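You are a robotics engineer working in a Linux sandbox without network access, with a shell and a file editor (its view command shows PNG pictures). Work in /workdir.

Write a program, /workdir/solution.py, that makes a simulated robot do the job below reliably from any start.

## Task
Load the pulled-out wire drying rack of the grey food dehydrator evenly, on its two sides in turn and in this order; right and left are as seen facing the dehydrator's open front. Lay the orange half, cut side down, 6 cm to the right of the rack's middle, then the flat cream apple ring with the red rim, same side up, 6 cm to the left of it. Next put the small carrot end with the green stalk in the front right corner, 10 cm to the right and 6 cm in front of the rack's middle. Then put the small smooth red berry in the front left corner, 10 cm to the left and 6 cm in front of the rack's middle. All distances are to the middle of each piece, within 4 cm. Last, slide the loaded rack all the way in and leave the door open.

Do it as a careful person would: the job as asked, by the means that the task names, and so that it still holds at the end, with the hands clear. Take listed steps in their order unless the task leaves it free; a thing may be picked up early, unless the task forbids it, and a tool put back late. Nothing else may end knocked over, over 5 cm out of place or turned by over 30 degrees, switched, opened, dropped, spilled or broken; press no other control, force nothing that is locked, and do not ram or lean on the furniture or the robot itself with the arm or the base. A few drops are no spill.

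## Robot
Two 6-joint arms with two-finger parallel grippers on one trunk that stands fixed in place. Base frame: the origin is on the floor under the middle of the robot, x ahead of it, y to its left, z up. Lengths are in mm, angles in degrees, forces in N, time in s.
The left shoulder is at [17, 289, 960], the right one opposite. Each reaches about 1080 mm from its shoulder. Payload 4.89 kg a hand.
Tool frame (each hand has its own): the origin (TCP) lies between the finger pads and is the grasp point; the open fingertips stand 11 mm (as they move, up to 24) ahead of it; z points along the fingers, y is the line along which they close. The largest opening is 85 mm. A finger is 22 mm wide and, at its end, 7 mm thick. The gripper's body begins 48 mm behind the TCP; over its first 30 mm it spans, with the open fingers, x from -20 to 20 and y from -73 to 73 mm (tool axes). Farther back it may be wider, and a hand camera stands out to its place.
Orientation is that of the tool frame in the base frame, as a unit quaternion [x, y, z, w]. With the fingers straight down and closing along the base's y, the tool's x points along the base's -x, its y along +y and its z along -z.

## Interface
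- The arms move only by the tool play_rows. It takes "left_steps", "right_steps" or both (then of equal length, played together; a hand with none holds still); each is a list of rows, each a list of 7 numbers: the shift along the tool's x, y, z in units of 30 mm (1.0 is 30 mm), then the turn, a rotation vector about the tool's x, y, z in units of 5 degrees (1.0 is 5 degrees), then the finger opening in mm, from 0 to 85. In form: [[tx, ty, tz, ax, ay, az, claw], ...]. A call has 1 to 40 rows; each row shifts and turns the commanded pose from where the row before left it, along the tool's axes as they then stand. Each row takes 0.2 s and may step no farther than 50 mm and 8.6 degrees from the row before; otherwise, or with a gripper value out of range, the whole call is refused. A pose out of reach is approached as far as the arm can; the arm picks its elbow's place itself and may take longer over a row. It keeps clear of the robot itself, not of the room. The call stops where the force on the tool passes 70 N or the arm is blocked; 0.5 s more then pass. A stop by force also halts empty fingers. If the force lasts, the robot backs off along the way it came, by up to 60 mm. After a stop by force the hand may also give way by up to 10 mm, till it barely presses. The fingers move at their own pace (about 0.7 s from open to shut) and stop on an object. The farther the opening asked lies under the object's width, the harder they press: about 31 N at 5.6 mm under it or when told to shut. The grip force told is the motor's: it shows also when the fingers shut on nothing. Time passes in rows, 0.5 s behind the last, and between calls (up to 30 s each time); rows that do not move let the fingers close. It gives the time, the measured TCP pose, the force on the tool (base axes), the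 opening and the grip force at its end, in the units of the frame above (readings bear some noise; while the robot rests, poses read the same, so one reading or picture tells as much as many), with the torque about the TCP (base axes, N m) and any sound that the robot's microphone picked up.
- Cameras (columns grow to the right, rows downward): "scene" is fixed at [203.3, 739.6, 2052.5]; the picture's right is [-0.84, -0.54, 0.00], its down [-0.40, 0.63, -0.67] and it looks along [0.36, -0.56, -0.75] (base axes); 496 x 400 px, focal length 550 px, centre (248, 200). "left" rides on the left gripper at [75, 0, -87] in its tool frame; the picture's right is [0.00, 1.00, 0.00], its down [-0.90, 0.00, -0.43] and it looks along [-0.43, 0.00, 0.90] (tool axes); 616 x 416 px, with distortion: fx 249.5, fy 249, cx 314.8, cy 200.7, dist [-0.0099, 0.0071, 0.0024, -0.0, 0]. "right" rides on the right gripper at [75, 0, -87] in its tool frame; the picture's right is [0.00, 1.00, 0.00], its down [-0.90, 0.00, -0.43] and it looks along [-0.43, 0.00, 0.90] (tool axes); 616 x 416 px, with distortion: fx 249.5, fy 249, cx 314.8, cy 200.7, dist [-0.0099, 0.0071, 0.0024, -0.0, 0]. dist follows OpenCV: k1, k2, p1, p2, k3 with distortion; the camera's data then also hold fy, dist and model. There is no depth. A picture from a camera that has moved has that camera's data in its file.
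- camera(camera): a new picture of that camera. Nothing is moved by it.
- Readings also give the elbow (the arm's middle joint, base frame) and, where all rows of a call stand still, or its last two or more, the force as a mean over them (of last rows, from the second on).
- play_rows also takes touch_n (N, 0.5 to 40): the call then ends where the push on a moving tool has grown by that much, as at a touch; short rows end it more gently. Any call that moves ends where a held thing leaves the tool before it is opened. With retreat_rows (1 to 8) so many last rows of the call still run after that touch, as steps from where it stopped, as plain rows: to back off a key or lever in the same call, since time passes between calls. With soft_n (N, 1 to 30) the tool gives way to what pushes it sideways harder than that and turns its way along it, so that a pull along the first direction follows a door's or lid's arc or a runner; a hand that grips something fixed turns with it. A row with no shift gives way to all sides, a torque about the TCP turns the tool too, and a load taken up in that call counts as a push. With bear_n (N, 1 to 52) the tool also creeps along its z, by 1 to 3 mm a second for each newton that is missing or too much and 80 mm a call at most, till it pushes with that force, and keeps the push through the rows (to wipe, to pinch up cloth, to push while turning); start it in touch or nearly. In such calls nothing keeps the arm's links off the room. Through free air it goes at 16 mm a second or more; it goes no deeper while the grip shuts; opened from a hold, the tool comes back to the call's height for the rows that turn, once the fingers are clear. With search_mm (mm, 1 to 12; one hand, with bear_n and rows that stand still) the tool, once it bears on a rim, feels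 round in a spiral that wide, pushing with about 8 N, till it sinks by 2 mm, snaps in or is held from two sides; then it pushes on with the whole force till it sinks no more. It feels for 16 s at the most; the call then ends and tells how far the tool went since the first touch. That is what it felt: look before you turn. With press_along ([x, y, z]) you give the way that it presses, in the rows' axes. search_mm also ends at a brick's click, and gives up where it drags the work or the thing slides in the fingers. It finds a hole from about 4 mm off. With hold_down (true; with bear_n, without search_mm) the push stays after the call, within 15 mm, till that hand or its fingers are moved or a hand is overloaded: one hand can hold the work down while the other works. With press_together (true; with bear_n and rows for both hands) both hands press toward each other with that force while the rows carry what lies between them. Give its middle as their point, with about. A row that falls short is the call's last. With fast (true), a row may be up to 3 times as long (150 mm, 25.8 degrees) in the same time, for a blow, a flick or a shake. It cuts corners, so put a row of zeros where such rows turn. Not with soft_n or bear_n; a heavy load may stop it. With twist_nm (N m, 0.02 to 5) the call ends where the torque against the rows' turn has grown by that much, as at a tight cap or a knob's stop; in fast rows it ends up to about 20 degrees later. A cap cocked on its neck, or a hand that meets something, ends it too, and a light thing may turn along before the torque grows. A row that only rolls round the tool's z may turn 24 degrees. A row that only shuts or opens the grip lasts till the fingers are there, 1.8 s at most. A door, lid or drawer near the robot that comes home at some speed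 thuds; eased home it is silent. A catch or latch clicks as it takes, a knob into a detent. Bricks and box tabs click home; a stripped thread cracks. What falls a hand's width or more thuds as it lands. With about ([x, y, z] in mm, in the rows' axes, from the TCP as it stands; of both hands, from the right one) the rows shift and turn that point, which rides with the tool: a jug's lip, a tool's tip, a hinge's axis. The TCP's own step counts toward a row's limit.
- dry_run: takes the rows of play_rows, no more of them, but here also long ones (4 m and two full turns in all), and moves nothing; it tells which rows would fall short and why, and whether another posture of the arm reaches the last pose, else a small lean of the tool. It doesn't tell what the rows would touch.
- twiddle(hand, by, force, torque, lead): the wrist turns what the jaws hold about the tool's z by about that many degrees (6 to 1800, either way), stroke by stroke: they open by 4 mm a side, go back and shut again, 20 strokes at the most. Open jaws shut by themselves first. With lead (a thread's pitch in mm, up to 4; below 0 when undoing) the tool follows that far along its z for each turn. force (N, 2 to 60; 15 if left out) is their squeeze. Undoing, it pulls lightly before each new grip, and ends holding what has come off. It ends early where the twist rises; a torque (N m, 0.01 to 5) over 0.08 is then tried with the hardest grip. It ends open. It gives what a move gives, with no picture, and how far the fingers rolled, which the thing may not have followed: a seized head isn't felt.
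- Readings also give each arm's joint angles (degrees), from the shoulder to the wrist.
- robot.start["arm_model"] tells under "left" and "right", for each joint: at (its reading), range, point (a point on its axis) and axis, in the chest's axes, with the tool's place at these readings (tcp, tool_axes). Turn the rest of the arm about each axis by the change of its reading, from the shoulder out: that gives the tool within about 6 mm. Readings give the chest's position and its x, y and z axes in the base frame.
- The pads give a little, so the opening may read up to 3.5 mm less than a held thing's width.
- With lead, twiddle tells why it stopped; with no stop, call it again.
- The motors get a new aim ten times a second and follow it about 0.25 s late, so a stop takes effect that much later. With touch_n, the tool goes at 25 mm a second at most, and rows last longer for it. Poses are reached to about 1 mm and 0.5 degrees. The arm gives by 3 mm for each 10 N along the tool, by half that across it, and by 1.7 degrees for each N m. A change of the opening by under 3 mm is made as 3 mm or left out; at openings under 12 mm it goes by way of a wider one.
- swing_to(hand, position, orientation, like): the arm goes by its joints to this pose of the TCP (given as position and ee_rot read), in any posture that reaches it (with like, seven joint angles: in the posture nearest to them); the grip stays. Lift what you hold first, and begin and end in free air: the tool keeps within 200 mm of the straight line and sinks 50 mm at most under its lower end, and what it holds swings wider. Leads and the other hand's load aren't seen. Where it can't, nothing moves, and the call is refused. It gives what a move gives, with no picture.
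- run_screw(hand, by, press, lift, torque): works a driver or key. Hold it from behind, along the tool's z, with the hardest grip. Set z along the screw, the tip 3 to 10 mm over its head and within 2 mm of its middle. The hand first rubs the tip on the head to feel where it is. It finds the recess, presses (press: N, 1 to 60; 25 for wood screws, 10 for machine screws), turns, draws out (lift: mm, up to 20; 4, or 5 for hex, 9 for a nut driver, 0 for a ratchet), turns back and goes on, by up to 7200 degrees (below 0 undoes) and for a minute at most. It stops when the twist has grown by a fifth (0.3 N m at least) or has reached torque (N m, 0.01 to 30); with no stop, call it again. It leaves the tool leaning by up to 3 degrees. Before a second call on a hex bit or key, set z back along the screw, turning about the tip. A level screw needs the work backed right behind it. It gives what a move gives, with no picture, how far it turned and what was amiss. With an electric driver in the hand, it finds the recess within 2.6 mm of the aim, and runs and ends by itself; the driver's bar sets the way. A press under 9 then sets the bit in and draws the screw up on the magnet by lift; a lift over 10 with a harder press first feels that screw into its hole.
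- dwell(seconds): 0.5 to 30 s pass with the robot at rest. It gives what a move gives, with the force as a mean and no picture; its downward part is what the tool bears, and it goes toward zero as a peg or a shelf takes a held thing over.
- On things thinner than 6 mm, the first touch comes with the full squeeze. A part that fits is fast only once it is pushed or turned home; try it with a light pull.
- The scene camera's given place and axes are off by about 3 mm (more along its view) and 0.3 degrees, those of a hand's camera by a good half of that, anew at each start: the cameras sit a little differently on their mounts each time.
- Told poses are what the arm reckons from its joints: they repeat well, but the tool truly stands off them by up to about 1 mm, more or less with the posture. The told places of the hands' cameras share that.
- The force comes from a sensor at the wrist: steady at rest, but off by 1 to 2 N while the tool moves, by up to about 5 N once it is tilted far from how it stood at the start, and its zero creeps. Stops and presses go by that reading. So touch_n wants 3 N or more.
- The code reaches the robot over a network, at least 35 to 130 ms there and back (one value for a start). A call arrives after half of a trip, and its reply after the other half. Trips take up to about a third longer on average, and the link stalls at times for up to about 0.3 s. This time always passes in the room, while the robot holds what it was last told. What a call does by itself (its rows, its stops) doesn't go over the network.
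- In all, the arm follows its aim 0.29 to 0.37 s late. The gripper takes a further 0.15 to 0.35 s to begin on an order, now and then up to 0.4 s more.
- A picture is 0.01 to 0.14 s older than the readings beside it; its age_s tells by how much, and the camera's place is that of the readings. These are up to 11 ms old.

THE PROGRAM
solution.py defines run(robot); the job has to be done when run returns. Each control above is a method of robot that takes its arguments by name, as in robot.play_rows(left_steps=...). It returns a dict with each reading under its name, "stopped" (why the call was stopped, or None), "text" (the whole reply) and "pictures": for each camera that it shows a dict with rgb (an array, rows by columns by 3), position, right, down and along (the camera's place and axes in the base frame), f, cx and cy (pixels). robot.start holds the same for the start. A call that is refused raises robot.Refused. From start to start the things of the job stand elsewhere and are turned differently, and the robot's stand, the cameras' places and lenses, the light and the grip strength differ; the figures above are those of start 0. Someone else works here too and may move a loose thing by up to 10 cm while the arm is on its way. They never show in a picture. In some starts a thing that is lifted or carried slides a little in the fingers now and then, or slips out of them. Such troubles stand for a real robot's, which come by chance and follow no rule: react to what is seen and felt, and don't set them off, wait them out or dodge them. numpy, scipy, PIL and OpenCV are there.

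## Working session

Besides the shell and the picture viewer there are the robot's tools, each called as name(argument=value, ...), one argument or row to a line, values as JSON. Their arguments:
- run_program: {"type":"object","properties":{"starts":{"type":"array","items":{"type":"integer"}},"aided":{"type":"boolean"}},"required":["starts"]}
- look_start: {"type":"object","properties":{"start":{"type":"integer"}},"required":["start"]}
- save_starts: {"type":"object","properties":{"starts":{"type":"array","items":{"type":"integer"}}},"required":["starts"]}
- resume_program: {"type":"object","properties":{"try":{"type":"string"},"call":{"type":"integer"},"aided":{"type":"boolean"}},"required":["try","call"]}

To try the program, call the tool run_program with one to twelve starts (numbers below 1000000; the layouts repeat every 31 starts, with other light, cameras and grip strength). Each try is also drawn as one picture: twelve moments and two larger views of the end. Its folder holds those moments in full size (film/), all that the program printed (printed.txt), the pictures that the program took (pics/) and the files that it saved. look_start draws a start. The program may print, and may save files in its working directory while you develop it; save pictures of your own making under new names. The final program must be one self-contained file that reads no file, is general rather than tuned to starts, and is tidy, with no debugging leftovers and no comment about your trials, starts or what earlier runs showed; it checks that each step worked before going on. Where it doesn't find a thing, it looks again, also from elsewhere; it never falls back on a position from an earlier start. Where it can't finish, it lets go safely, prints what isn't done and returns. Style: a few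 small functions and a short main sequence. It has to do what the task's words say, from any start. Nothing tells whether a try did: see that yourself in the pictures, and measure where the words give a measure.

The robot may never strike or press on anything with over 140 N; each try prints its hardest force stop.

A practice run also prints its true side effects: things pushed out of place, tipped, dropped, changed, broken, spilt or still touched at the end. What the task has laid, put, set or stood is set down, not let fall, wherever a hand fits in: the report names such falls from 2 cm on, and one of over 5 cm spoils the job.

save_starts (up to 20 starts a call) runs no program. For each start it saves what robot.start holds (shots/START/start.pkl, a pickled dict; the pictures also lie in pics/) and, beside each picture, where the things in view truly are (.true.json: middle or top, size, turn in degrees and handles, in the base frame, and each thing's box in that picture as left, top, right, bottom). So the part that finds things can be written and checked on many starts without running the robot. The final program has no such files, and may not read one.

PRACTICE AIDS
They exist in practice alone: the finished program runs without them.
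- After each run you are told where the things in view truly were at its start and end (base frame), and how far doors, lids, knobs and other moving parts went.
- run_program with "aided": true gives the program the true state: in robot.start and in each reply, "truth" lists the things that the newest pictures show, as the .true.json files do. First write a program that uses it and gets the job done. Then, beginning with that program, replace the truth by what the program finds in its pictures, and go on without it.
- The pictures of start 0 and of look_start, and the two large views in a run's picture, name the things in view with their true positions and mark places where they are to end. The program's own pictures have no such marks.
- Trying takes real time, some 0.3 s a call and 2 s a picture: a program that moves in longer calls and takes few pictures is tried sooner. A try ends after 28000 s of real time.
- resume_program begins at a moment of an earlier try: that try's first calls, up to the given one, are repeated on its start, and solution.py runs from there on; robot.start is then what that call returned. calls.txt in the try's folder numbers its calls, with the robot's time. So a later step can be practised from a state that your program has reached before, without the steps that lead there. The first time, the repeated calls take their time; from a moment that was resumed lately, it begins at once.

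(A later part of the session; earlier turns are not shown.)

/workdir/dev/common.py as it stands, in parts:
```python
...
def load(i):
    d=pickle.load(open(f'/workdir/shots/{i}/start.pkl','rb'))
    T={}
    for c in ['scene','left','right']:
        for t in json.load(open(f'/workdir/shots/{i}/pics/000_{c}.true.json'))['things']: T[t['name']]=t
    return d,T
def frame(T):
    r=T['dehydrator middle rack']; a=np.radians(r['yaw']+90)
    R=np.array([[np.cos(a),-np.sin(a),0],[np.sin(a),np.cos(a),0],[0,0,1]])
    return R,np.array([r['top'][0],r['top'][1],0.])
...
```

View /workdir/tmp/a.png

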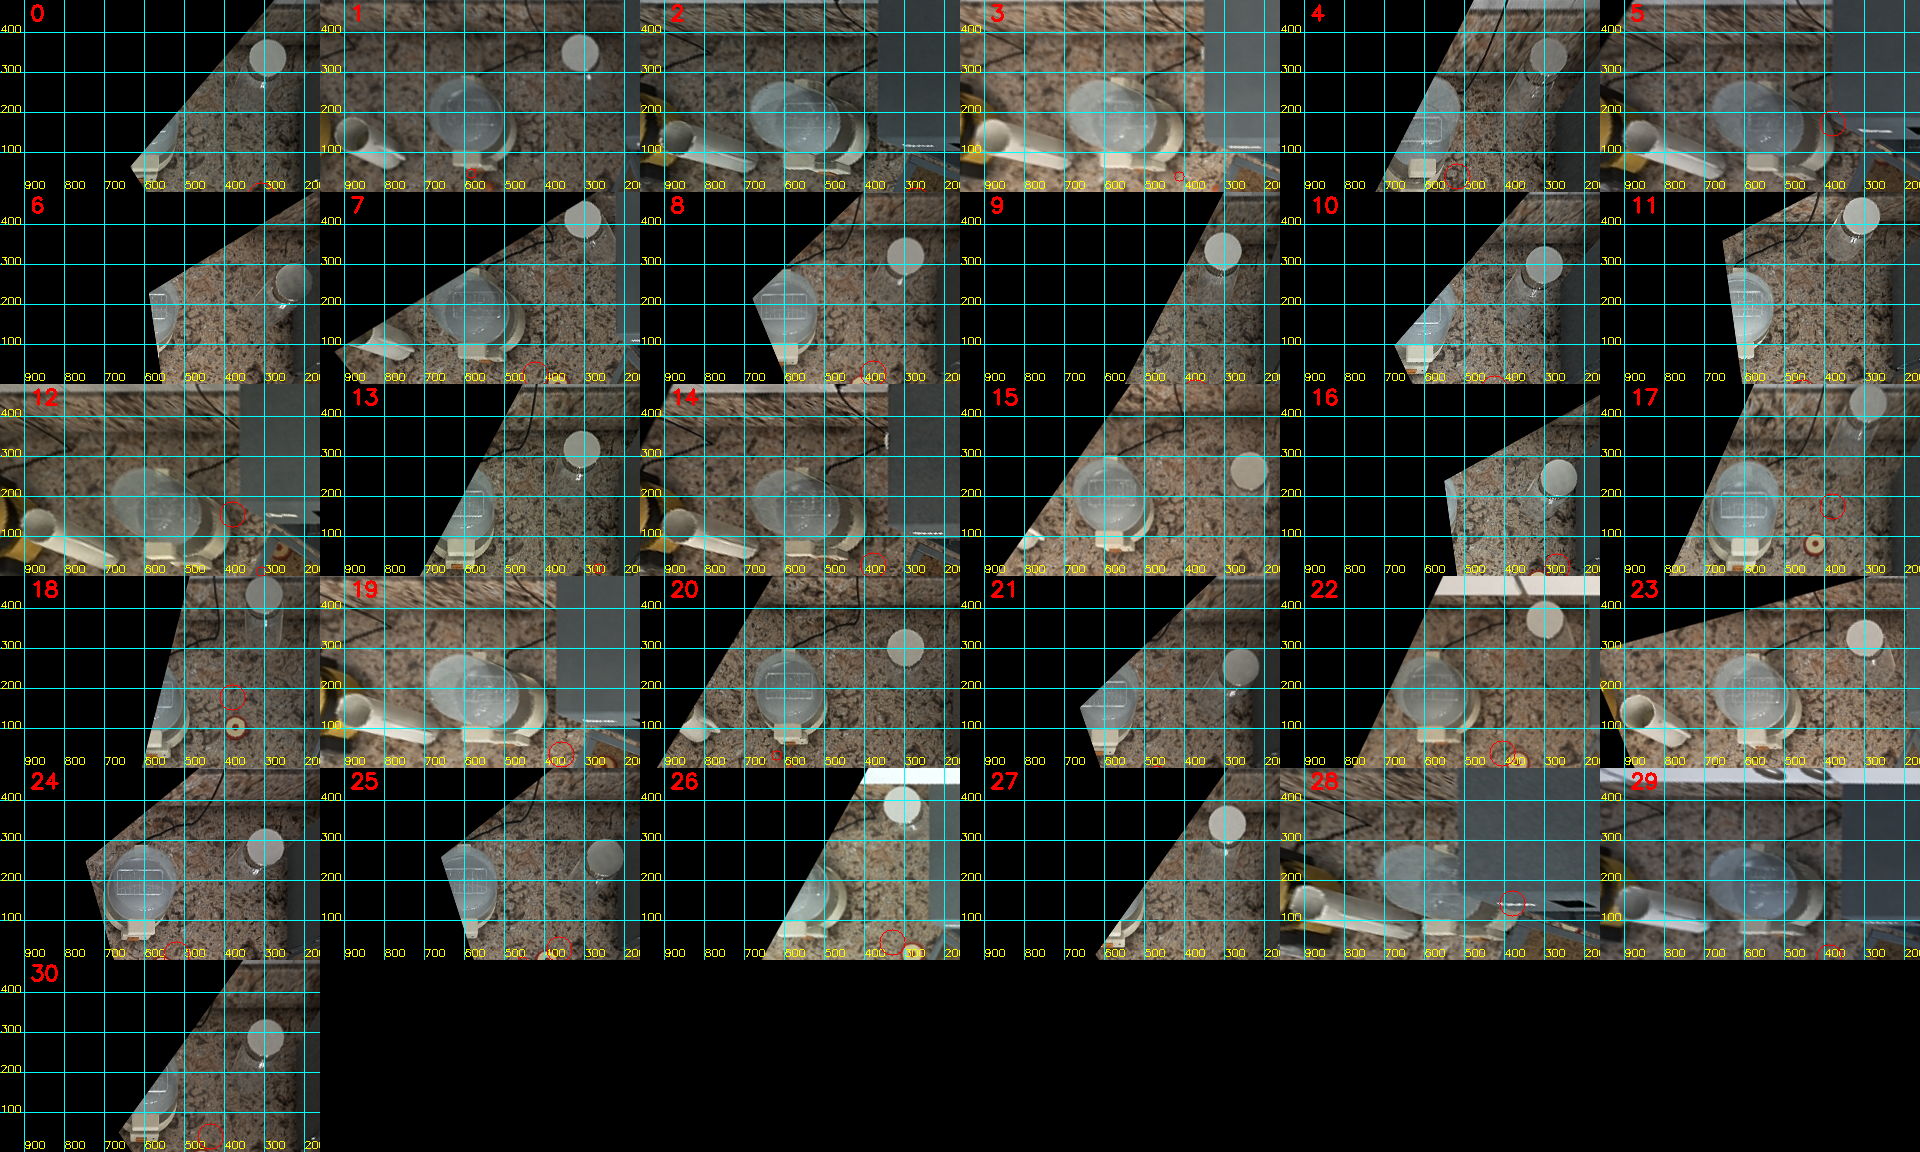

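```bash
cd /workdir/dev; cat > p0_head.py <<'EOF'
"""Load the dehydrator's pulled-out rack with four pieces of food and slide it in.

Places are given in the work frame: its origin is on the floor under the middle of the pulled-out
rack, x points into the dehydrator, y to the left and z up. A pose is (x, y, z, yaw, lean, tilt);
with all angles 0 the fingers point down and close along y, and tilt swings them forward.
"""
from collections import namedtuple
from itertools import product

import cv2
import numpy as np
from scipy.spatial.transform import Rotation

COUNTER, RACK = 914.0, 1026.0
HANDLE_FACE, HANDLE_TOP, RACK_TRAVEL = -102.0, 1035.0, 170.0
SIDES = {"left": 1, "right": -1}
DOWN, UP = np.diag([-1.0, 1.0, -1.0]), np.array([0.0, 0.0, 1.0])

# outline: (radius, height) pairs; gap: fingertips above the support; stiff: dislike of a tilted grip
Piece = namedtuple("Piece", "name goal outline opening gap stiff")
ORANGE = Piece("orange half", (0, -60), ((36, 0), (34.5, 10), (30, 20), (22, 28.5), (10, 34.6)), 85, 1.0, 1.0)
RING = Piece("apple ring", (0, 60), ((33.3, 0), (33.3, 6)), 85, 0.5, 3.0)
CARROT = Piece("carrot end", (-60, -100), ((14, 0), (13, 14), (4, 20)), 56, 2.0, 1.0)
BERRY = Piece("berry", (-60, 100), ((6, 0), (12.5, 6), (14.5, 14), (12.5, 22), (6, 27)), 56, 3.0, 1.0)
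PIECES = (ORANGE, RING, CARROT, BERRY)


class Trouble(Exception):
    """A step could not be done."""


EOF
cat > p1_geom.py <<'EOF'
# ---------------------------------------------------------------- the arms and the room

def block(x, y, z, yaw=0.0, rounding=0.0):
    """An upright block from its ranges, turned about its middle and grown by `rounding` in plan."""
    return [np.mean(x), np.mean(y), np.ptp(x) / 2, np.ptp(y) / 2, np.radians(yaw), rounding, *z]


RACK_BLOCKS = [block((-92, 52), (-140, 140), (1020, RACK)), block((HANDLE_FACE, -84), (-41, 41), (1022, HANDLE_TOP))]
KITCHEN = [
    block((-148, 480), (-390, 3000), (0, COUNTER)),
    block((465, 900), (-3000, 3000), (0, 2500)),                    # wall
    block((150, 480), (-420, 3000), (1450, 2500)),                  # wall cabinets
    block((52, 480), (-1300, -410), (0, 2500)),                     # pantry
    block((22, 60), (-830, -720), (950, 1140)),                     # its knobs
    block((-160, 480), (-2300, -1300), (0, 2500)),                  # fridge
    block((50, 362), (-161, 161), (COUNTER, 1230)),                 # dehydrator
    block((24, 52), (-127, -93), (1178, 1214)),                     # its dial
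    block((-255, 63), (214, 230), (COUNTER, 1165), yaw=-25),        # its door
    block((-220, -220), (304, 304), (1026, 1062), rounding=20),     # the door's knob
    block((250, 480), (235, 300), (COUNTER, 1050), rounding=55),    # things kept at the back
    block((195, 215), (600, 600), (COUNTER, 1060), rounding=105),   # egg cooker
    block((82, 130), (555, 650), (COUNTER, 1005)),                  # its handle and button
    block((70, 480), (790, 1400), (COUNTER, 1080)),                 # things farther along
]


def unit(vectors):
    return vectors / np.linalg.norm(vectors, axis=-1, keepdims=True)


def dot(a, b):
    return np.sum(a * b, axis=-1)


def wrap(degrees):
    return (degrees + 180) % 360 - 180


def yaw_matrix(degrees):
    return Rotation.from_euler("z", degrees, degrees=True).as_matrix()


def tool_axes(poses):
    return Rotation.from_euler("ZXY", poses[..., 3:] * [1, 1, -1], degrees=True).as_matrix() @ DOWN


def shifted(pose, by):
    return pose + np.concatenate([by, np.zeros_like(by)], axis=-1)


def tip_reach(opening):
    """How far the fingertips stand ahead of the TCP; they advance as the fingers close."""
    return 11 + 0.94 * (np.sqrt(57.15 ** 2 - (opening / 2 - 4.9) ** 2) - 43)


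def hand_balls(opening):
    """Balls (x, y, z, radius) in the tool frame that cover the hand; the first four are the pads."""
    half, tip = opening / 2, tip_reach(opening)
    fingers = [(half + 5, tip - 8, 11), (half + 7, tip - 26, 12), (half + 14, tip - 54, 20), (half / 5 + 44, -84, 20)]
    return np.array([(0, sign * y, z, r) for y, z, r in fingers for sign in (1, -1)]
                    + [(0, 0, -76, 30), (0, 0, -118, 42), (-38, 0, -96, 24), (-38, 0, -116, 22), (83, 0, -99, 24),
                       (56, 0, -118, 12), (0, 0, -155, 42), (0, 0, -195, 42), (0, 0, -250, 44)])


def arm_balls(side, shoulder, facing, poses):
    """Balls over the links from the wrist back, the degrees left to the joints' limits, and the arm's heading."""
    sign, axes = SIDES[side], tool_axes(poses)
    wrist3 = poses[:, :3] - 242 * axes[..., 2]
    out = wrist3 - shoulder
    heading = np.arctan2(out[:, 1], out[:, 0]) + sign * np.arcsin(134 / np.hypot(*out.T[:2]).clip(135))
    ahead = np.stack([np.cos(heading), np.sin(heading), 0 * heading], axis=-1)
    inward = sign * np.cross(ahead, UP)
    link = unit(sign * np.cross(inward, axes[..., 2]))
    wrist2 = wrist3 - 100 * link
    wrist1 = wrist2 - 127 * inward
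    far, high = dot(wrist1 - shoulder, ahead), wrist1[:, 2] - shoulder[2]
    span = np.hypot(far, high)
    rise = np.arctan2(high, far) + np.arccos(((span ** 2 + 425 ** 2 - 392 ** 2) / (850 * span)).clip(-1, 1))
    bend = np.arccos(((span ** 2 - 425 ** 2 - 392 ** 2) / (850 * 392)).clip(-1, 1))
    elbow = shoulder + 425 * (np.cos(rise)[:, None] * ahead + np.sin(rise)[:, None] * UP)
    joints = np.degrees([heading, np.pi / 2 - rise, bend, np.pi / 2 - rise + bend + np.arctan2(link[:, 2], dot(link, ahead)),
                         np.arccos(dot(axes[..., 2], inward)), np.arctan2(dot(axes[..., 1], link), -dot(axes[..., 0], link))]).T
    joints[:, 0] = wrap(joints[:, 0] - facing)
    room = np.minimum(joints - [-168, -93, 8, -64, 15, -173], [168, 110, 160, 271, 165, 173] - joints).min(axis=1)
    capsules = [(wrist2 + 50 * link, wrist2 - 12 * link, 43, 2), (wrist2 - 50 * inward, wrist1 - 20 * inward, 43, 3),
                (wrist1, elbow, 44, 8), (elbow + 20 * inward, elbow + 140 * inward, 60, 2),
                (elbow + 138 * inward, shoulder + 138 * inward, 62, 6)]
    balls = [np.c_[a + (b - a) * t, np.full(len(poses), r)] for a, b, r, n in capsules for t in np.linspace(0, 1, n)]
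    return np.stack(balls, axis=1), room - (span - 817).clip(0), np.degrees(heading)


def block_gaps(balls, blocks):
    """Distance from each ball to each block, negative where they overlap."""
    x, y, z, radius = np.moveaxis(balls.astype(np.float32), -1, 0)[..., None]
    mid_x, mid_y, half_x, half_y, yaw, rounding, low, top = np.array(blocks, np.float32).T

    def outside(a, b):
        return np.sqrt(a.clip(0) ** 2 + b.clip(0) ** 2) + np.maximum(a, b).clip(None, 0)

    x, y = x - mid_x, y - mid_y
    plan = outside(abs(x * np.cos(yaw) + y * np.sin(yaw)) - half_x, abs(y * np.cos(yaw) - x * np.sin(yaw)) - half_y)
    return outside(plan - rounding, np.maximum(low - z, z - top)) - radius


def ball_gaps(balls, others):
    """Least distance between two sets of balls."""
    a, b = balls.astype(np.float32)[..., :, None, :], others.astype(np.float32)[..., None, :, :]
    apart = np.sqrt(sum((a[..., i] - b[..., i]) ** 2 for i in range(3)))
    return (apart - a[..., 3] - b[..., 3]).min(axis=(-1, -2))


def risk(clearance):
    """Cost of passing something closely: 1 at a touch, fading within a few centimetres."""
    return np.exp(-clearance.clip(0) / 10) - clearance.clip(None, 0) / 10


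def between(waypoints, step):
    """Poses along straight lines through the waypoints, at most `step` mm and step / 5 degrees apart."""
    poses = [waypoints[0]]
    for a, b in zip(waypoints, waypoints[1:]):
        count = int(max(np.linalg.norm((b - a)[:3]), 5 * abs(b - a)[3:].sum()) / step) + 1
        poses += list(np.linspace(a, b, count + 1)[1:])
    return np.array(poses)


EOF
cat > t5.py <<'EOF'
import time,sys
from common import load,frame
exec(open('p0_head.py').read()+open('p1_geom.py').read())
def allballs(side,sh,fac,poses,opening):
    hb=hand_balls(opening); ax=tool_axes(poses)
    hand=np.concatenate([poses[:,None,:3]+np.einsum('nij,bj->nbi',ax,hb[:,:3]),np.tile(hb[:,3:],(len(poses),1,1))],-1)
    arm,room,head=arm_balls(side,sh,fac,poses)
    return hand,arm,room,head
def clear(side,sh,fac,poses,opening,blocks,floor):
    hand,arm,room,head=allballs(side,sh,fac,poses,opening)
    g=block_gaps(np.concatenate([hand,arm],1),blocks)
    g[:,:4,np.array(blocks)[:,7]<=floor+1]=99
    return np.minimum(np.minimum(g.min((1,2)),3*room),ball_gaps(hand[:,:14],arm[:,6:]))
def grasps(at,piece,tilts,yaws):
    T,Y=np.meshgrid(tilts,yaws,indexing='ij'); poses=np.zeros((T.size,6)); poses[:,3]=Y.ravel(); poses[:,5]=T.ravel()
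    ax=tool_axes(poses); w=2*max(r for r,h in piece.outline)
    poses[:,:3]=at+UP*(piece.gap+11*abs(ax[:,2,0]))[:,None]-ax[...,2]*tip_reach(w)
    return poses,ax
tilts=np.arange(-50,51,5); yaws=np.arange(-180,180,10)
for i in range(31):
    d,T=load(i); R,o=frame(T); fac=-np.degrees(np.arctan2(R[1,0],R[0,0]))
    where={}
    for p,n in zip(PIECES,['orange half','apple ring','carrot end','frozen strawberry']):
        where[p]=np.r_[(R.T@(np.array(T[n]['centre'])-o))[:2],COUNTER] if n in T else np.array([222,-260,COUNTER])
    s='%2d'%i
    for p in PIECES:
        blocks=KITCHEN+RACK_BLOCKS+[block([w[0]]*2,[w[1]]*2,(w[2],w[2]+q.outline[-1][1]),rounding=max(q.outline)[0]) for q,w in where.items() if q!=p]
        res=[]
        for side in SIDES:
            sh=R.T@(np.array([60,420*SIDES[side],960.])-o); C=[]
            for at in(where[p],np.r_[p.goal,RACK]):
                poses,ax=grasps(at,p,tilts,yaws)
                c=np.min([clear(side,sh,fac,shifted(poses,UP*u-ax[...,2]*b),p.opening,blocks,at[2]) for u,b in((0,0),(12,0),(12,30),(12,60),(12,90))],0)
                C.append(c.reshape(len(tilts),-1))
            cost=10*risk(C[0].max(1))+10*risk(C[1].max(1))+p.stiff*(tilts/30)**2
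            k=cost.argmin(); res.append((cost[k],side,tilts[k],yaws[C[0][k].argmax()],C[0][k].max(),yaws[C[1][k].argmax()],C[1][k].max()))
        r=min(res); s+=' | %s %s t%3d pick y%4d c%3.0f put y%4d c%3.0f'%(p.name[:3],r[1][0],*r[2:])
        where[p]=np.r_[p.goal,RACK]
    print(s,flush=True)
EOF
time python3 t5.py
```

```text
 0 | ora r t 25 pick y  30 c 31 put y -10 c 30 | app l t 20 pick y-150 c 41 put y -10 c 26 | car r t-10 pick y-160 c 41 put y-130 c 25 | ber l t 15 pick y-150 c 42 put y   0 c 21
 1 | ora r t 25 pick y  30 c 39 put y -10 c 30 | app l t 20 pick y-150 c 41 put y -10 c 26 | car r t-10 pick y-160 c 41 put y-130 c 25 | ber l t 25 pick y   0 c 29 put y   0 c 23
 2 | ora r t 25 pick y  30 c 33 put y -10 c 30 | app l t 20 pick y-140 c 41 put y -10 c 26 | car r t-10 pick y  40 c 41 put y-130 c 25 | ber l t -5 pick y-120 c 42 put y -50 c 26
 3 | ora r t 25 pick y  30 c 39 put y -10 c 30 | app l t 20 pick y-120 c 41 put y -10 c 26 | car r t-10 pick y 150 c 41 put y-130 c 25 | ber l t -5 pick y-150 c 42 put y -50 c 26
 4 | ora r t 25 pick y -30 c 39 put y -10 c 30 | app l t 20 pick y  10 c 41 put y -10 c 26 | car r t-10 pick y-160 c 41 put y-130 c 25 | ber l t -5 pick y-180 c 42 put y -50 c 26
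 5 | ora r t 40 pick y  10 c 17 put y  10 c 33 | app l t 20 pick y -20 c 34 put y -10 c 26 | car r t-10 pick y-160 c 41 put y-130 c 25 | ber l t -5 pick y-180 c 42 put y -50 c 26
 6 | ora r t 25 pick y -50 c 39 put y -10 c 30 | app l t 20 pick y-130 c 41 put y -10 c 26 | car r t-10 pick y-160 c 41 put y-130 c 25 | ber l t 10 pick y-160 c 42 put y -10 c 21
 7 | ora r t 35 pick y  20 c 30 put y  10 c 35 | app l t 20 pick y -80 c 41 put y -10 c 26 | car r t-10 pick y-160 c 41 put y-130 c 25 | ber l t 25 pick y-110 c 22 put y   0 c 23
 8 | ora r t 25 pick y  30 c 37 put y -10 c 30 | app l t 20 pick y 110 c 41 put y -10 c 26 | car r t-10 pick y-160 c 41 put y-130 c 25 | ber l t -5 pick y-150 c 42 put y -50 c 26
 9 | ora r t 35 pick y  80 c 30 put y  10 c 35 | app l t 20 pick y-120 c 41 put y -10 c 26 | car r t-10 pick y-160 c 41 put y-130 c 25 | ber l t 15 pick y-150 c 42 put y   0 c 21
10 | ora r t 25 pick y  40 c 38 put y -10 c 30 | app l t 20 pick y-100 c 41 put y -10 c 26 | car r t-10 pick y-170 c 41 put y-130 c 25 | ber l t -5 pick y -40 c 42 put y -50 c 26
11 | ora r t 40 pick y  10 c 16 put y  10 c 33 | app l t 20 pick y-100 c 41 put y -10 c 26 | car r t-10 pick y  60 c 41 put y-130 c 25 | ber l t 20 pick y-110 c 38 put y   0 c 22
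12 | ora r t 40 pick y   0 c 19 put y  10 c 33 | app l t 20 pick y -10 c 41 put y -10 c 26 | car r t-10 pick y-150 c 41 put y-130 c 25 | ber l t -5 pick y  30 c 30 put y -50 c 26
13 | ora r t 25 pick y  30 c 39 put y -10 c 30 | app l t 20 pick y-140 c 41 put y -10 c 26 | car r t-10 pick y-160 c 41 put y-130 c 25 | ber l t 10 pick y-140 c 40 put y -10 c 21
14 | ora r t 25 pick y  30 c 37 put y -10 c 30 | app l t 20 pick y-100 c 41 put y -10 c 26 | car r t-10 pick y-170 c 41 put y-130 c 25 | ber l t -5 pick y-150 c 42 put y -50 c 26
15 | ora r t 25 pick y -50 c 39 put y -10 c 30 | app l t 20 pick y-140 c 41 put y -10 c 26 | car r t 10 pick y  20 c 41 put y  50 c 25 | ber l t  5 pick y-150 c 42 put y -10 c 21
16 | ora r t 25 pick y -20 c 39 put y -10 c 30 | app l t 20 pick y-140 c 41 put y -10 c 26 | car r t-10 pick y-170 c 41 put y-130 c 25 | ber l t  0 pick y-160 c 41 put y -50 c 22
17 | ora r t-45 pick y-160 c 18 put y-180 c 30 | app l t 20 pick y -20 c 33 put y -10 c 26 | car r t-10 pick y 160 c 41 put y-130 c 25 | ber l t -5 pick y-180 c 42 put y -50 c 26
18 | ora r t-45 pick y-160 c 18 put y-180 c 30 | app l t 20 pick y -20 c 32 put y -10 c 26 | car r t-10 pick y-150 c 41 put y-130 c 25 | ber l t -5 pick y -10 c 42 put y -50 c 26
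19 | ora r t 30 pick y  20 c 36 put y -10 c 37 | app l t 20 pick y-100 c 41 put y -10 c 26 | car r t-10 pick y-160 c 41 put y-130 c 25 | ber l t  0 pick y -50 c 41 put y -50 c 22
20 | ora r t 25 pick y  40 c 39 put y -10 c 30 | app l t 20 pick y-150 c 41 put y -10 c 26 | car r t-10 pick y-170 c 41 put y-130 c 25 | ber l t 20 pick y   0 c 40 put y   0 c 22
21 | ora r t 25 pick y  30 c 39 put y -10 c 30 | app r t 20 pick y-150 c 11 put y -10 c 26 | car r t-10 pick y-180 c 41 put y-130 c 25 | ber l t-35 pick y 150 c 37 put y-170 c 17
22 | ora r t 30 pick y  20 c 36 put y -10 c 37 | app l t 20 pick y -80 c 41 put y -10 c 26 | car r t-10 pick y-160 c 41 put y-130 c 25 | ber l t -5 pick y -40 c 42 put y -50 c 26
23 | ora r t 25 pick y  30 c 39 put y -10 c 30 | app l t 20 pick y-150 c 41 put y -10 c 26 | car r t-10 pick y-170 c 41 put y-130 c 25 | ber l t -5 pick y-140 c 42 put y -50 c 26
24 | ora r t 25 pick y 100 c 39 put y -10 c 30 | app l t 20 pick y -20 c 41 put y -10 c 26 | car r t-10 pick y-160 c 41 put y-130 c 25 | ber l t 10 pick y-130 c 37 put y -10 c 21
25 | ora r t 25 pick y   0 c 32 put y -10 c 30 | app l t 20 pick y-100 c 41 put y -10 c 26 | car r t-10 pick y-160 c 41 put y-130 c 25 | ber l t -5 pick y-140 c 42 put y -50 c 26
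26 | ora r t 30 pick y  10 c 25 put y -10 c 37 | app l t 20 pick y-140 c 41 put y -10 c 26 | car r t-10 pick y-160 c 41 put y-130 c 25 | ber l t -5 pick y -50 c 42 put y -50 c 26
27 | ora r t 25 pick y  30 c 39 put y -10 c 30 | app l t 20 pick y-150 c 41 put y -10 c 26 | car r t-10 pick y-170 c 41 put y-130 c 25 | ber l t  0 pick y-160 c 41 put y -50 c 22
28 | ora r t 30 pick y  20 c 36 put y -10 c 37 | app l t 20 pick y -20 c 41 put y -10 c 26 | car r t-10 pick y-160 c 41 put y-130 c 25 | ber l t -5 pick y-180 c 42 put y -50 c 26
29 | ora r t 40 pick y  10 c 11 put y  10 c 33 | app l t 20 pick y-100 c 41 put y -10 c 26 | car r t 10 pick y -20 c 41 put y  50 c 25 | ber l t -5 pick y-110 c 42 put y -50 c 26
30 | ora r t 25 pick y  50 c 39 put y -10 c 30 | app l t 20 pick y -50 c 41 put y -10 c 26 | car r t-10 pick y-170 c 41 put y-130 c 25 | ber l t 10 pick y-150 c 42 put y -10 c 21
real	0m55.787s
user	0m40.006s
sys	0m14.940s
```

```bash
cd /workdir/dev; cat > p2_cell.py <<'EOF'
class Cell:
    """The robot and what is known of its surroundings."""

    def __init__(self, robot):
        self.robot, self.reading = robot, robot.start
        self.site = np.zeros(3)                     # x, y and yaw of the work frame in the base frame
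        self.grip = dict.fromkeys(SIDES, 85.0)      # opening asked of each hand
        self.load = dict.fromkeys(SIDES)            # ball in the tool frame round what each hand holds
        self.places = {}                            # middle of each piece's foot, as last seen
        self.rack = RACK_BLOCKS
        self.random = np.random.default_rng(0)

    def from_base(self, point):
        return (np.asarray(point, float) - [*self.site[:2], 0]) @ yaw_matrix(self.site[2])

    def shoulder(self, side):
        return self.from_base([60, 420 * SIDES[side], self.reading["chest position"][2]])

    def unwound(self, side, poses):
        """The same poses, each yaw within half a turn of the arm's heading, as the last joint has it."""
        heading = arm_balls(side, self.shoulder(side), -self.site[2], poses)[2]
        return np.c_[poses[:, :3], heading + wrap(poses[:, 3] - heading), poses[:, 4:]]

    def pose(self, side):
        axes = yaw_matrix(-self.site[2]) @ Rotation.from_quat(self.reading[side + "_ee_rot"]).as_matrix()
        angles = Rotation.from_matrix(axes @ DOWN).as_euler("ZXY", degrees=True) * [1, 1, -1]
        return self.unwound(side, np.r_[self.from_base(self.reading[side + "_position"]), angles][None])[0]

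    def opening(self, side):
        return self.reading[side + "_opening"]

    def balls(self, side, poses, opening):
        """Balls over the load, the hand and the arm at these poses, and the room left to the joints."""
        hand = hand_balls(opening)
        hand = np.vstack([hand[0] if self.load[side] is None else self.load[side], hand])
        middles = poses[:, None, :3] + hand[:, :3] @ tool_axes(poses).transpose(0, 2, 1)
        hand = np.concatenate([middles, np.tile(hand[:, 3:], (len(poses), 1, 1))], axis=-1)
        return hand, *arm_balls(side, self.shoulder(side), -self.site[2], poses)[:2]

    def clearance(self, side, poses, opening=None, support=0.0, target=None, alone=False):
        """Least gap at each pose between this arm and all else; the pads may touch what is no higher than `support`."""
        x, y, _ = self.from_base([0, 0, 0])
        blocks = KITCHEN + self.rack + [block((x - 165, x + 165), (y - 555, y + 555), (0, 800), -self.site[2])]
        blocks += [block((x, x), (y, y), (z, z + piece.outline[-1][1]), rounding=max(piece.outline)[0])
                   for piece, (x, y, z) in self.places.items() if piece != target]
        blocks += [block((x, x), (y, y), (0, z + 65), rounding=70) for x, y, z in map(self.shoulder, SIDES)]
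        flat = poses.reshape(-1, 6)
        hand, arm, room = self.balls(side, flat, opening or self.opening(side))
        moving = np.concatenate([hand, arm[:, :-6]], axis=1)
        gaps = block_gaps(moving, blocks)
        gaps[:, :5, np.array(blocks)[:, 7] <= support] = np.inf
        least = np.min([gaps.min(axis=(1, 2)), 3 * room, ball_gaps(hand[:, :-3], arm[:, 6:])], axis=0)
        if not alone:
            idle = other(side)
            still = np.concatenate(self.balls(idle, self.pose(idle)[None], self.opening(idle))[:2], axis=1)
            least = np.minimum(least, ball_gaps(moving[:, 7:], still[:, 7:]) - 20)
        return least.reshape(poses.shape[:-1])

    def play(self, side, waypoints, step, **options):
        """Move along straight lines through the waypoints, `step` mm a row; tells why it stopped, if it did."""
        poses = between([self.pose(side), *waypoints], step)
        axes = tool_axes(poses)
        shifts = np.einsum("nji,nj->ni", axes[:-1], np.diff(poses[:, :3], axis=0)) / 30
        turns = Rotation.from_matrix(axes[:-1].transpose(0, 2, 1) @ axes[1:]).as_rotvec(degrees=True) / 5
        rows = np.c_[shifts, turns, np.full(len(shifts), self.grip[side])].tolist()
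        for first in range(0, len(rows), 40):
            self.reading = self.robot.play_rows(**{side + "_steps": rows[first:first + 40]}, **options)
            if self.reading["stopped"]:
                break
        return self.reading["stopped"]

    def set_grip(self, side, opening):
        self.grip[side] = float(opening)
        self.reading = self.robot.play_rows(**{side + "_steps": [[0] * 6 + [float(opening)]]})

    def picture(self, camera):
        return self.robot.camera(camera=camera)["pictures"][camera]


def other(side):
    return "left" if side == "right" else "right"


EOF
cat > p3_plan.py <<'EOF'
# ---------------------------------------------------------------- planning

def plan_route(cell, side, goal):
    """Waypoints to the goal: a straight line if that is clear, else three bends refined by sampling."""
    start = cell.pose(side)
    straight = cell.clearance(side, between([start, goal], 8))
    ends = min(straight[0], straight[-1])
    if straight.min() > max(min(25, ends - 2), 0):
        return [goal]
    along = np.linspace(0, 1, 7, endpoint=False)[:, None]
    for lift in (120, 250, 0, 200):
        mean = shifted(np.linspace(start, goal, 5)[1:4], np.tile(lift * UP, (3, 1)))
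        spread = np.tile([70.0, 70.0, 90.0, 25.0, 0.0, 12.0], (3, 1))
        best = mean[None]
        for _ in range(8):
            bends = np.concatenate([best, mean + spread * cell.random.normal(size=(70, 3, 6))])
            corners = np.concatenate([np.tile(start, (len(bends), 1, 1)), bends, np.tile(goal, (len(bends), 1, 1))], axis=1)
            legs = np.diff(corners, axis=1)
            poses = corners[:, :-1, None] + legs[:, :, None] * along
            toll = 1 + 40 * risk(cell.clearance(side, poses) / 1.5)
            if cell.load[side] is not None:         # carry food low and over the counter
                toll += (poses[..., 2] - COUNTER) / 300 + ((-90 - poses[..., 0]) / 40).clip(0, 3)
            costs = dot(np.linalg.norm(legs * [1, 1, 1, 2, 2, 2], axis=-1), toll.mean(axis=-1))
            best = bends[np.argsort(costs)[:8]]
            mean, spread = best.mean(axis=0), 0.4 * spread + 0.6 * best.std(axis=0)
        if cell.clearance(side, between([start, *best[0], goal], 8)).min() > min(12, ends - 4):
            return [*best[0], goal]
    raise Trouble(f"no clear way for the {side} arm")


def travel(cell, side, goal):
    """Go to a pose round whatever is in the way."""
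    goal = cell.unwound(side, goal[None])[0]
    stopped = cell.play(side, plan_route(cell, side, goal), 35 if cell.load[side] is None else 25)
    if stopped or np.linalg.norm((cell.pose(side) - goal)[:3]) > 10:
        raise Trouble(f"the {side} arm did not get there: {stopped}")


def clearest(cell, side, poses, dislike, **options):
    """Of these poses, the one that best trades clearance against dislike."""
    return poses[np.argmin(10 * risk(cell.clearance(side, poses, **options) / 2) + dislike)]


def park(cell, side):
    """Swing an arm out of the other's way."""
    shoulder = cell.shoulder(side)
    swing, reach, height = np.array(list(product(range(40, 91, 10), (330, 400), (1280, 1360)))).T
    heading = np.degrees(np.arctan2(-shoulder[1], -shoulder[0])) + SIDES[side] * swing
    places = shoulder[:2] + reach[:, None] * yaw_matrix(heading)[:, :2, 0]
    poses = np.c_[places, height, heading, np.zeros((len(swing), 2))]
    travel(cell, side, clearest(cell, side, poses, abs(swing - 65) / 100))


def grip_pose(piece, place, angles):
    """The tool's pose when it holds a piece that stands at `place`, the lower corners of its pads just above the support."""
    poses = np.concatenate([np.zeros_like(angles), angles], axis=-1)
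    axes = tool_axes(poses)
    tips = place + UP * (piece.gap + 11 * abs(axes[..., 2:, 0]))
    return shifted(poses, tips - axes[..., 2] * tip_reach(2 * max(piece.outline)[0]))


def backed_off(pose, distance):
    """A grip pose raised a little and drawn back along the fingers."""
    return shifted(pose, 14 * UP - distance * tool_axes(pose)[..., 2])


def grip_costs(cell, side, piece, place, angles, opening):
    """How bad it is to come in along the fingers to a piece at `place`, for each of the angles."""
    poses = grip_pose(piece, place, angles)
    way_in = np.stack([poses] + [backed_off(poses, distance) for distance in (0, 30, 60, HOVER)])
    gaps = cell.clearance(side, way_in, opening, place[2], piece, alone=True).min(axis=0)
    return 10 * risk(gaps) + 100 * (gaps < 2)


def plan_grip(cell, piece, busy):
    """The hand and the tool angles for taking a piece, such that it can be set down level on the rack."""
    tilts, yaws = np.meshgrid(np.arange(-50, 51, 5.0), np.arange(-180, 180, 10.0), indexing="ij")
    angles = np.stack([yaws, 0 * yaws, tilts], axis=-1)
    options = []
    for side in SIDES:
        take = grip_costs(cell, side, piece, cell.places[piece], angles, piece.opening)
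        put = np.min([grip_costs(cell, side, piece, goal, angles, piece.opening).min(axis=1) + toll
                      for goal, toll in goals(piece)], axis=0)
        change = abs(wrap(yaws - cell.pose(side)[3])) / 400 + (0.3 * (side != busy))
        costs = take + put[:, None] + piece.stiff * (tilts / 30) ** 2 + change
        options.append((costs.min(), side, angles.reshape(-1, 3)[costs.argmin()]))
    cost, side, best = min(options, key=lambda option: option[0])
    if cost > 100:
        raise Trouble(f"no hand can get at the {piece.name}")
    return side, best


def goals(piece):
    """Where a piece belongs, and a spot a little farther from the dehydrator, each with its cost."""
    x, y = piece.goal
    return [(np.array([x, y, RACK]), 0.0), (np.array([max(x - 12, -60), y, RACK]), 0.6)]


EOF
sed -i 's/^SIDES = /HOVER = 90.0\nSIDES = /' p0_head.py
cat > x_steps1.py <<'EOF'
import pickle
NAMES=dict(zip(PIECES,['orange half','apple ring','carrot end','frozen strawberry']))
def absorb(cell,r):
    for t in r['truth']:
        for p,n in NAMES.items():
            if t['name']==n:
                c=cell.from_base(t['centre']); cell.true[p]=(c.round(1),t['tilt'],t['foot_top_z'])
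def look(cell,cam,tag):
    r=cell.robot.camera(camera=cam); absorb(cell,r); cell.n+=1
    pickle.dump(dict(pic=r['pictures'][cam],truth=r['truth'],site=cell.site,reading={k:v for k,v in cell.reading.items() if k!='pictures'},cam=cam,tag=tag),open(f'p{cell.n:03d}.pkl','wb'))
def log(cell,side,what):
    r=cell.reading; print(f"{r['t']:6.1f} {what:8s}",side,cell.pose(side).round(1),'F',r[side+'_wrist_force'],'open',r[side+'_opening'],r[side+'_gripper_force'],r['stopped'],[l for l in r['text'].split('\n') if 'sound' in l])
def place_of(cell,piece):
    c,t,f=cell.true[piece]; return np.r_[c[:2],COUNTER if c[2]<1000 else RACK]
def run(robot):
    np.set_printoptions(suppress=True)
    cell=Cell(robot); cell.true={}; cell.n=0
    r=[t for t in robot.start['truth'] if t['name']=='dehydrator middle rack'][0]
    cell.site=np.array([*r['top'][:2],r['yaw']+90]); absorb(cell,robot.start)
    park(cell,'left'); 
    for side,p in(('right',[-260,-60,1380,0,0,15]),('right',[-130,-250,1250,0,0,10]),('left',[-130,430,1330,0,0,10])):
        if side=='left': park(cell,'right')
        try: travel(cell,side,np.array(p,float)); look(cell,side,'survey')
        except Trouble as e: print(e)
    busy='left'
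    for piece in PIECES:
        cell.places={p:place_of(cell,p) for p in cell.true}
        side,ang=plan_grip(cell,piece,busy); print('==',piece.name,side,ang,cell.true[piece])
        if side!=busy: park(cell,busy)
        busy=side
        cell.set_grip(side,piece.opening)
        g=cell.unwound(side,grip_pose(piece,cell.places[piece],ang)[None])[0]
        travel(cell,side,backed_off(g,HOVER)); log(cell,side,'hover'); look(cell,side,'hover'); print(cell.true[piece])
        cell.places[piece]=place_of(cell,piece)
        g=cell.unwound(side,grip_pose(piece,cell.places[piece],ang)[None])[0]
        cell.play(side,[backed_off(g,40)],15); look(cell,side,'near'); print(cell.true[piece])
        cell.places[piece]=place_of(cell,piece)
        g=cell.unwound(side,grip_pose(piece,cell.places[piece],ang)[None])[0]
        grow=(tip_reach(2*max(piece.outline)[0])-tip_reach(piece.opening))*np.cos(np.radians(ang[2]))
        print('g',g.round(1),'expected touch z',g[2]-grow-piece.gap)
        cell.play(side,[backed_off(g,35),backed_off(g,0),g],5,touch_n=5); log(cell,side,'in')
        cell.play(side,[shifted(g,-20*UP)],1,touch_n=4); log(cell,side,'touch')
        z=cell.pose(side)[2]; g[2]=z+grow+piece.gap
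        cell.play(side,[g],5); log(cell,side,'up')
        look(cell,side,'around')
        cell.set_grip(side,0); log(cell,side,'shut'); look(cell,side,'shut'); print(cell.true[piece])
        cell.load[side]=np.r_[(cell.places[piece]+UP*piece.outline[-1][1]/2-g[:3])@tool_axes(g),max(piece.outline)[0]]
        del cell.places[piece]
        cell.play(side,[backed_off(g,0),backed_off(g,HOVER)],10); log(cell,side,'lift'); look(cell,side,'lift'); print(cell.true[piece])
        yaws=np.arange(-180,180,10.); A=np.c_[yaws,0*yaws,0*yaws+ang[2]]
        opts=[(grip_costs(cell,side,piece,goal,A,piece.opening)+toll+abs(wrap(yaws-ang[0]))/400,goal) for goal,toll in goals(piece)]
        c,goal=min(opts,key=lambda o:o[0].min()); q=cell.unwound(side,grip_pose(piece,goal,A[c.argmin()])[None])[0]; print('put',goal,q.round(1),c.min())
        travel(cell,side,backed_off(q,HOVER)); log(cell,side,'over'); look(cell,side,'over'); print(cell.true[piece])
        cell.play(side,[backed_off(q,0)],10,touch_n=5); log(cell,side,'in')
        cell.play(side,[shifted(q,-10*UP)],1.5,touch_n=4); log(cell,side,'touch'); look(cell,side,'down'); print(cell.true[piece])
        cell.set_grip(side,piece.opening); log(cell,side,'open'); cell.load[side]=None
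        cell.play(side,[backed_off(q,0),backed_off(q,HOVER)],12); log(cell,side,'out'); look(cell,side,'placed'); print(cell.true[piece])
    cell.places={p:place_of(cell,p) for p in cell.true}
    side=busy; cell.set_grip(side,0)
    a=np.array([0,0,0,0,0,60.]); ax=tool_axes(a)
    a=shifted(a,np.array([HANDLE_FACE-25,0,1029])-ax@[-6,0,24])
    print('clear',cell.clearance(side,a[None]))
    travel(cell,side,shifted(a,np.array([-25,0,0]))); log(cell,side,'front'); look(cell,side,'front')
    for k in range(22):
        a=shifted(a,np.array([10,0,0]))
        s=cell.play(side,[a],3,touch_n=30); log(cell,side,'push')
        if s or abs(cell.reading[side+'_wrist_force'][0])>20: break
    look(cell,side,'in')
    cell.play(side,[shifted(a,np.array([-150,0,30]))],20); look(cell,side,'end'); print(cell.true)
EOF
cat p0_head.py p1_geom.py p2_cell.py p3_plan.py x_steps1.py > ../solution.py
```

```text
(no output)
```

run_program(
  starts=[0],
  aided=true,
)

```text
start 0: the program crashed; ended at 15 s after 8 calls; force stops 0; side effects: none; picture: runs/004_start0/film.png
truly, at the start (base frame, mm): orange half middle [886.0, -250.0, 932.0], turned -90.0 degrees; dehydrator middle rack top [750.0, 10.0, 1026.0], turned -90.0 degrees; apple ring middle [742.0, 317.0, 917.0], turned -166.0 degrees; carrot end middle [768.0, -296.0, 924.0], turned -19.0 degrees; frozen strawberry middle [658.0, 323.0, 927.0], turned 92.0 degrees; dehydrator middle tray middle [768.0, 10.0, 1024.0], slid to 170.0 (shut 0.0, open 170.0); dehydrator door middle [652.0, 233.0, 1041.0], turned to 115.0 degrees (shut 0.0, open 115.0); dehydrator dial middle [792.0, -100.0, 1196.0], turned to 0.0 degrees (shut 0.0, open 180.0)
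truly, at the end (base frame, mm): orange half middle [886.0, -250.0, 932.0], turned -90.0 degrees; dehydrator middle rack top [750.0, 10.0, 1026.0], turned -90.0 degrees; apple ring middle [742.0, 317.0, 917.0], turned -166.0 degrees; carrot end middle [768.0, -296.0, 924.0], turned -19.0 degrees; frozen strawberry middle [658.0, 323.0, 927.0], turned 92.0 degrees; dehydrator middle tray middle [768.0, 10.0, 1024.0], slid to 170.0 (shut 0.0, open 170.0); dehydrator door middle [652.0, 233.0, 1041.0], turned to 115.0 degrees (shut 0.0, open 115.0)
truly, parts that move: dehydrator middle tray slides from 0 (shut) to 170 (open) mm: 170 at the start, 170 to 170 on the way, 170 at the end; dehydrator door turns from 0 (shut) to 115 (open) degrees: 115 at the start, 115 to 115 on the way, 115 at the end; dehydrator dial turns from 0 (shut) to 180 (open) degrees: 0 at the start, 0 to 0 on the way, 0 at the end; dehydrator top tray slides from 0 (shut) to 170 (open) mm: 0 at the start, 0 to 0 on the way, 0 at the end
Traceback (most recent call last):
  File "solution.py", line 366, in run
    side,ang=plan_grip(cell,piece,busy); print('==',piece.name,side,ang,cell.true[piece])
             ~~~~~~~~~^^^^^^^^^^^^^^^^^
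  File "solution.py", line 321, in plan_grip
    take = grip_costs(cell, side, piece, cell.places[piece], angles, piece.opening)
  File "solution.py", line 309, in grip_costs
    poses = grip_pose(piece, place, angles)
  File "solution.py", line 297, in grip_pose
    axes = tool_axes(poses)
  File "solution.py", line 76, in tool_axes
    return Rotation.from_euler("ZXY", poses[..., 3:] * [1, 1, -1], degrees=True).as_matrix() @ DOWN
           ~~~~~~~~~~~~~~~~~~~^^^^^^^^^^^^^^^^^^^^^^^^^^^^^^^^^^^^^^^^^^^^^^^^^^
  File "scipy/spatial/transform/_rotation.pyx", line 1428, in scipy.spatial.transform._rotation.Rotation.from_euler
  File "scipy/spatial/transform/_rotation.pyx", line 541, in scipy.spatial.transform._rotation._format_angles
ValueError: Expected `angles` to be at most 2-dimensional with width equal to number of axes specified, got (21, 36, 3) for shape
```

```bash
cd /workdir/dev; python3 - <<'EOF'
s=open('p1_geom.py').read()
s=s.replace('''    return Rotation.from_euler("ZXY", poses[..., 3:] * [1, 1, -1], degrees=True).as_matrix() @ DOWN
''','''    turns = Rotation.from_euler("ZXY", poses[..., 3:].reshape(-1, 3) * [1, 1, -1], degrees=True)
    return turns.as_matrix().reshape(*poses.shape[:-1], 3, 3) @ DOWN
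''')
open('p1_geom.py','w').write(s)
EOF
cat p0_head.py p1_geom.py p2_cell.py p3_plan.py x_steps1.py > ../solution.py
```

```text
(no output)
```

run_program(
  starts=[0],
  aided=true,
)

```text
start 0: the program ran to its end; ended at 235 s after 122 calls; force stops 0; side effects: apple ring broken; berry broken; picture: runs/005_start0/film.png
truly, at the start (base frame, mm): orange half middle [886.0, -250.0, 932.0], turned -90.0 degrees; dehydrator middle rack top [750.0, 10.0, 1026.0], turned -90.0 degrees; apple ring middle [742.0, 317.0, 917.0], turned -166.0 degrees; carrot end middle [768.0, -296.0, 924.0], turned -19.0 degrees; frozen strawberry middle [658.0, 323.0, 927.0], turned 92.0 degrees; dehydrator middle tray middle [768.0, 10.0, 1024.0], slid to 170.0 (shut 0.0, open 170.0); dehydrator door middle [652.0, 233.0, 1041.0], turned to 115.0 degrees (shut 0.0, open 115.0); dehydrator dial middle [792.0, -100.0, 1196.0], turned to 0.0 degrees (shut 0.0, open 180.0)
truly, at the end (base frame, mm): orange half middle [909.0, -50.0, 1044.0], turned -90.0 degrees; apple ring middle [909.0, 70.0, 1029.0], turned -36.0 degrees; carrot end middle [861.0, -91.0, 1036.0], turned 40.0 degrees; frozen strawberry middle [860.0, 110.0, 1039.0], turned -179.0 degrees; dehydrator middle tray middle [938.0, 10.0, 1024.0], slid to 0.0 (shut 0.0, open 170.0); dehydrator door middle [652.0, 233.0, 1041.0], turned to 115.0 degrees (shut 0.0, open 115.0); dehydrator dial middle [792.0, -100.0, 1196.0], turned to 0.0 degrees (shut 0.0, open 180.0); dehydrator top tray middle [938.0, 10.0, 1094.0], slid to 0.0 (shut 0.0, open 170.0); dehydrator bottom tray middle [938.0, 10.0, 954.0], slid to 0.0 (shut 0.0, open 170.0); food dehydrator middle [956.0, 10.0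, 1071.0], turned -90.0 degrees; pot cabinet drawer middle [814.0, -70.0, 785.0], slid to 0.0 (shut 0.0, open 384.0); dehydrator fan middle [1089.0, 10.0, 1042.0], turned to 0.0 degrees (shut 0.0, open 360.0)
truly, parts that move: dehydrator middle tray slides from 0 (shut) to 170 (open) mm: 170 at the start, -0 to 170 on the way, 0 at the end; dehydrator door turns from 0 (shut) to 115 (open) degrees: 115 at the start, 115 to 115 on the way, 115 at the end; dehydrator dial turns from 0 (shut) to 180 (open) degrees: 0 at the start, 0 to 0 on the way, 0 at the end; dehydrator top tray slides from 0 (shut) to 170 (open) mm: 0 at the start, 0 to 0 on the way, 0 at the end; dehydrator bottom tray slides from 0 (shut) to 170 (open) mm: 0 at the start, 0 to 0 on the way, 0 at the end; pot cabinet drawer slides from 0 (shut) to 384 (open) mm: 0 at the start, 0 to 0 on the way, 0 at the end; dehydrator fan turns from 0 (shut) to 360 (open) degrees: -0 at the start, -0 to -0 on the way, 0 at the end; egg cooker button slides from 0 (shut) to 3 (open) mm: -0 at the start, -0 to -0 on the way, -0 at the end
.7] open 0.0 21.2 None []
 210.0 push     left [ -91.4   -0.4 1035.9    0.     0.3   60.1] F [-3.3, -1.5, -0.5] open 0.0 20.8 None []
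 211.6 push     left [ -80.6    0.1 1035.6   -0.2   -0.    59.7] F [-3.3, -1.2, -0.7] open 0.0 20.4 None []
 213.2 push     left [ -70.7    0.1 1035.4    0.     0.    59.6] F [-3.3, -0.9, -1.7] open 0.0 21.1 None []
 214.8 push     left [ -60.8    0.  1035.3   -0.1   -0.2   60.3] F [-2.7, -0.9, -1.4] open 0.0 20.9 None []
 216.4 push     left [ -51.     0.4 1036.1   -0.1   -0.1   60.1] F [-3.0, -1.1, -1.8] open 0.0 21.5 None []
 217.9 push     left [ -40.7    0.3 1036.1    0.     0.3   59.9] F [-3.0, 0.4, -2.5] open 0.0 21.3 None []
 219.6 push     left [ -30.9    0.1 1036.     0.1   -0.1   60.1] F [-2.9, 0.5, -1.7] open 0.0 21.2 None []
 221.2 push     left [ -20.8   -0.9 1035.9    0.    -0.2   60.3] F [-3.0, 0.9, -0.8] open 0.0 21.8 None []
 222.7 push     left [ -10.7   -0.4 1035.6   -0.1    0.3   59.8] F [-2.3, -1.8, -1.2] open 0.0 21.8 None []
 224.3 push     left [  -0.6    0.4 1035.8   -0.1   -0.2   60.1] F [-3.4, -1.9, -1.7] open 0.0 20.7 None []
 225.9 push     left [   9.     0.1 1035.9   -0.     0.2   59.7] F [-2.9, -0.1, -1.2] open 0.0 21.1 None []
 227.5 push     left [  19.1    0.3 1036.    -0.1   -0.2   59.8] F [-2.7, -1.4, -2.0] open 0.0 20.5 None []
 229.1 push     left [  28.8   -0.2 1035.5    0.4    0.    60.4] F [-2.8, -1.3, -0.9] open 0.0 21.0 None []
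 230.7 push     left [  38.2   -0.1 1036.    -0.    -0.3   59.7] F [-7.1, -0.8, -2.2] open 0.0 20.7 None []
 232.4 push     left [  38.2   -0.2 1036.1    0.4    0.2   59.6] F [-5.8, 0.8, -0.6] open 0.0 21.3 stopped in row 4 (left hand): the force on the tool changed by as much as was asked; the commanded pose now lies on the row's line, as far along as the tool got []
{Piece(name='orange half', goal=(0, -60), outline=((36, 0), (34.5, 10), (30, 20), (22, 28.5), (10, 34.6)), opening=85, gap=1.0, stiff=1.0): (array([ 159.,  -60., 1044.]), 0, [1026.0, 1062.0]), Piece(name='apple ring', goal=(0, 60), outline=((33.3, 0), (33.3, 6)), opening=85, gap=0.5, stiff=3.0): (array([ 159.,   60., 1029.]), 2, [1025.0, 1033.0]), Piece(name='carrot end', goal=(-60, -100), outline=((14, 0), (13, 14), (4, 20)), opening=56, gap=2.0, stiff=1.0): (array([ 111., -101., 1036.]), 0, [1026.0, 1046.0]), Piece(name='berry', goal=(-60, 100), outline=((6, 0), (12.5, 6), (14.5, 14), (12.5, 22), (6, 27)), opening=56, gap=3.0, stiff=1.0): (array([ 110.,  100., 1039.]), 7, [1023.0, 1056.0])}
```

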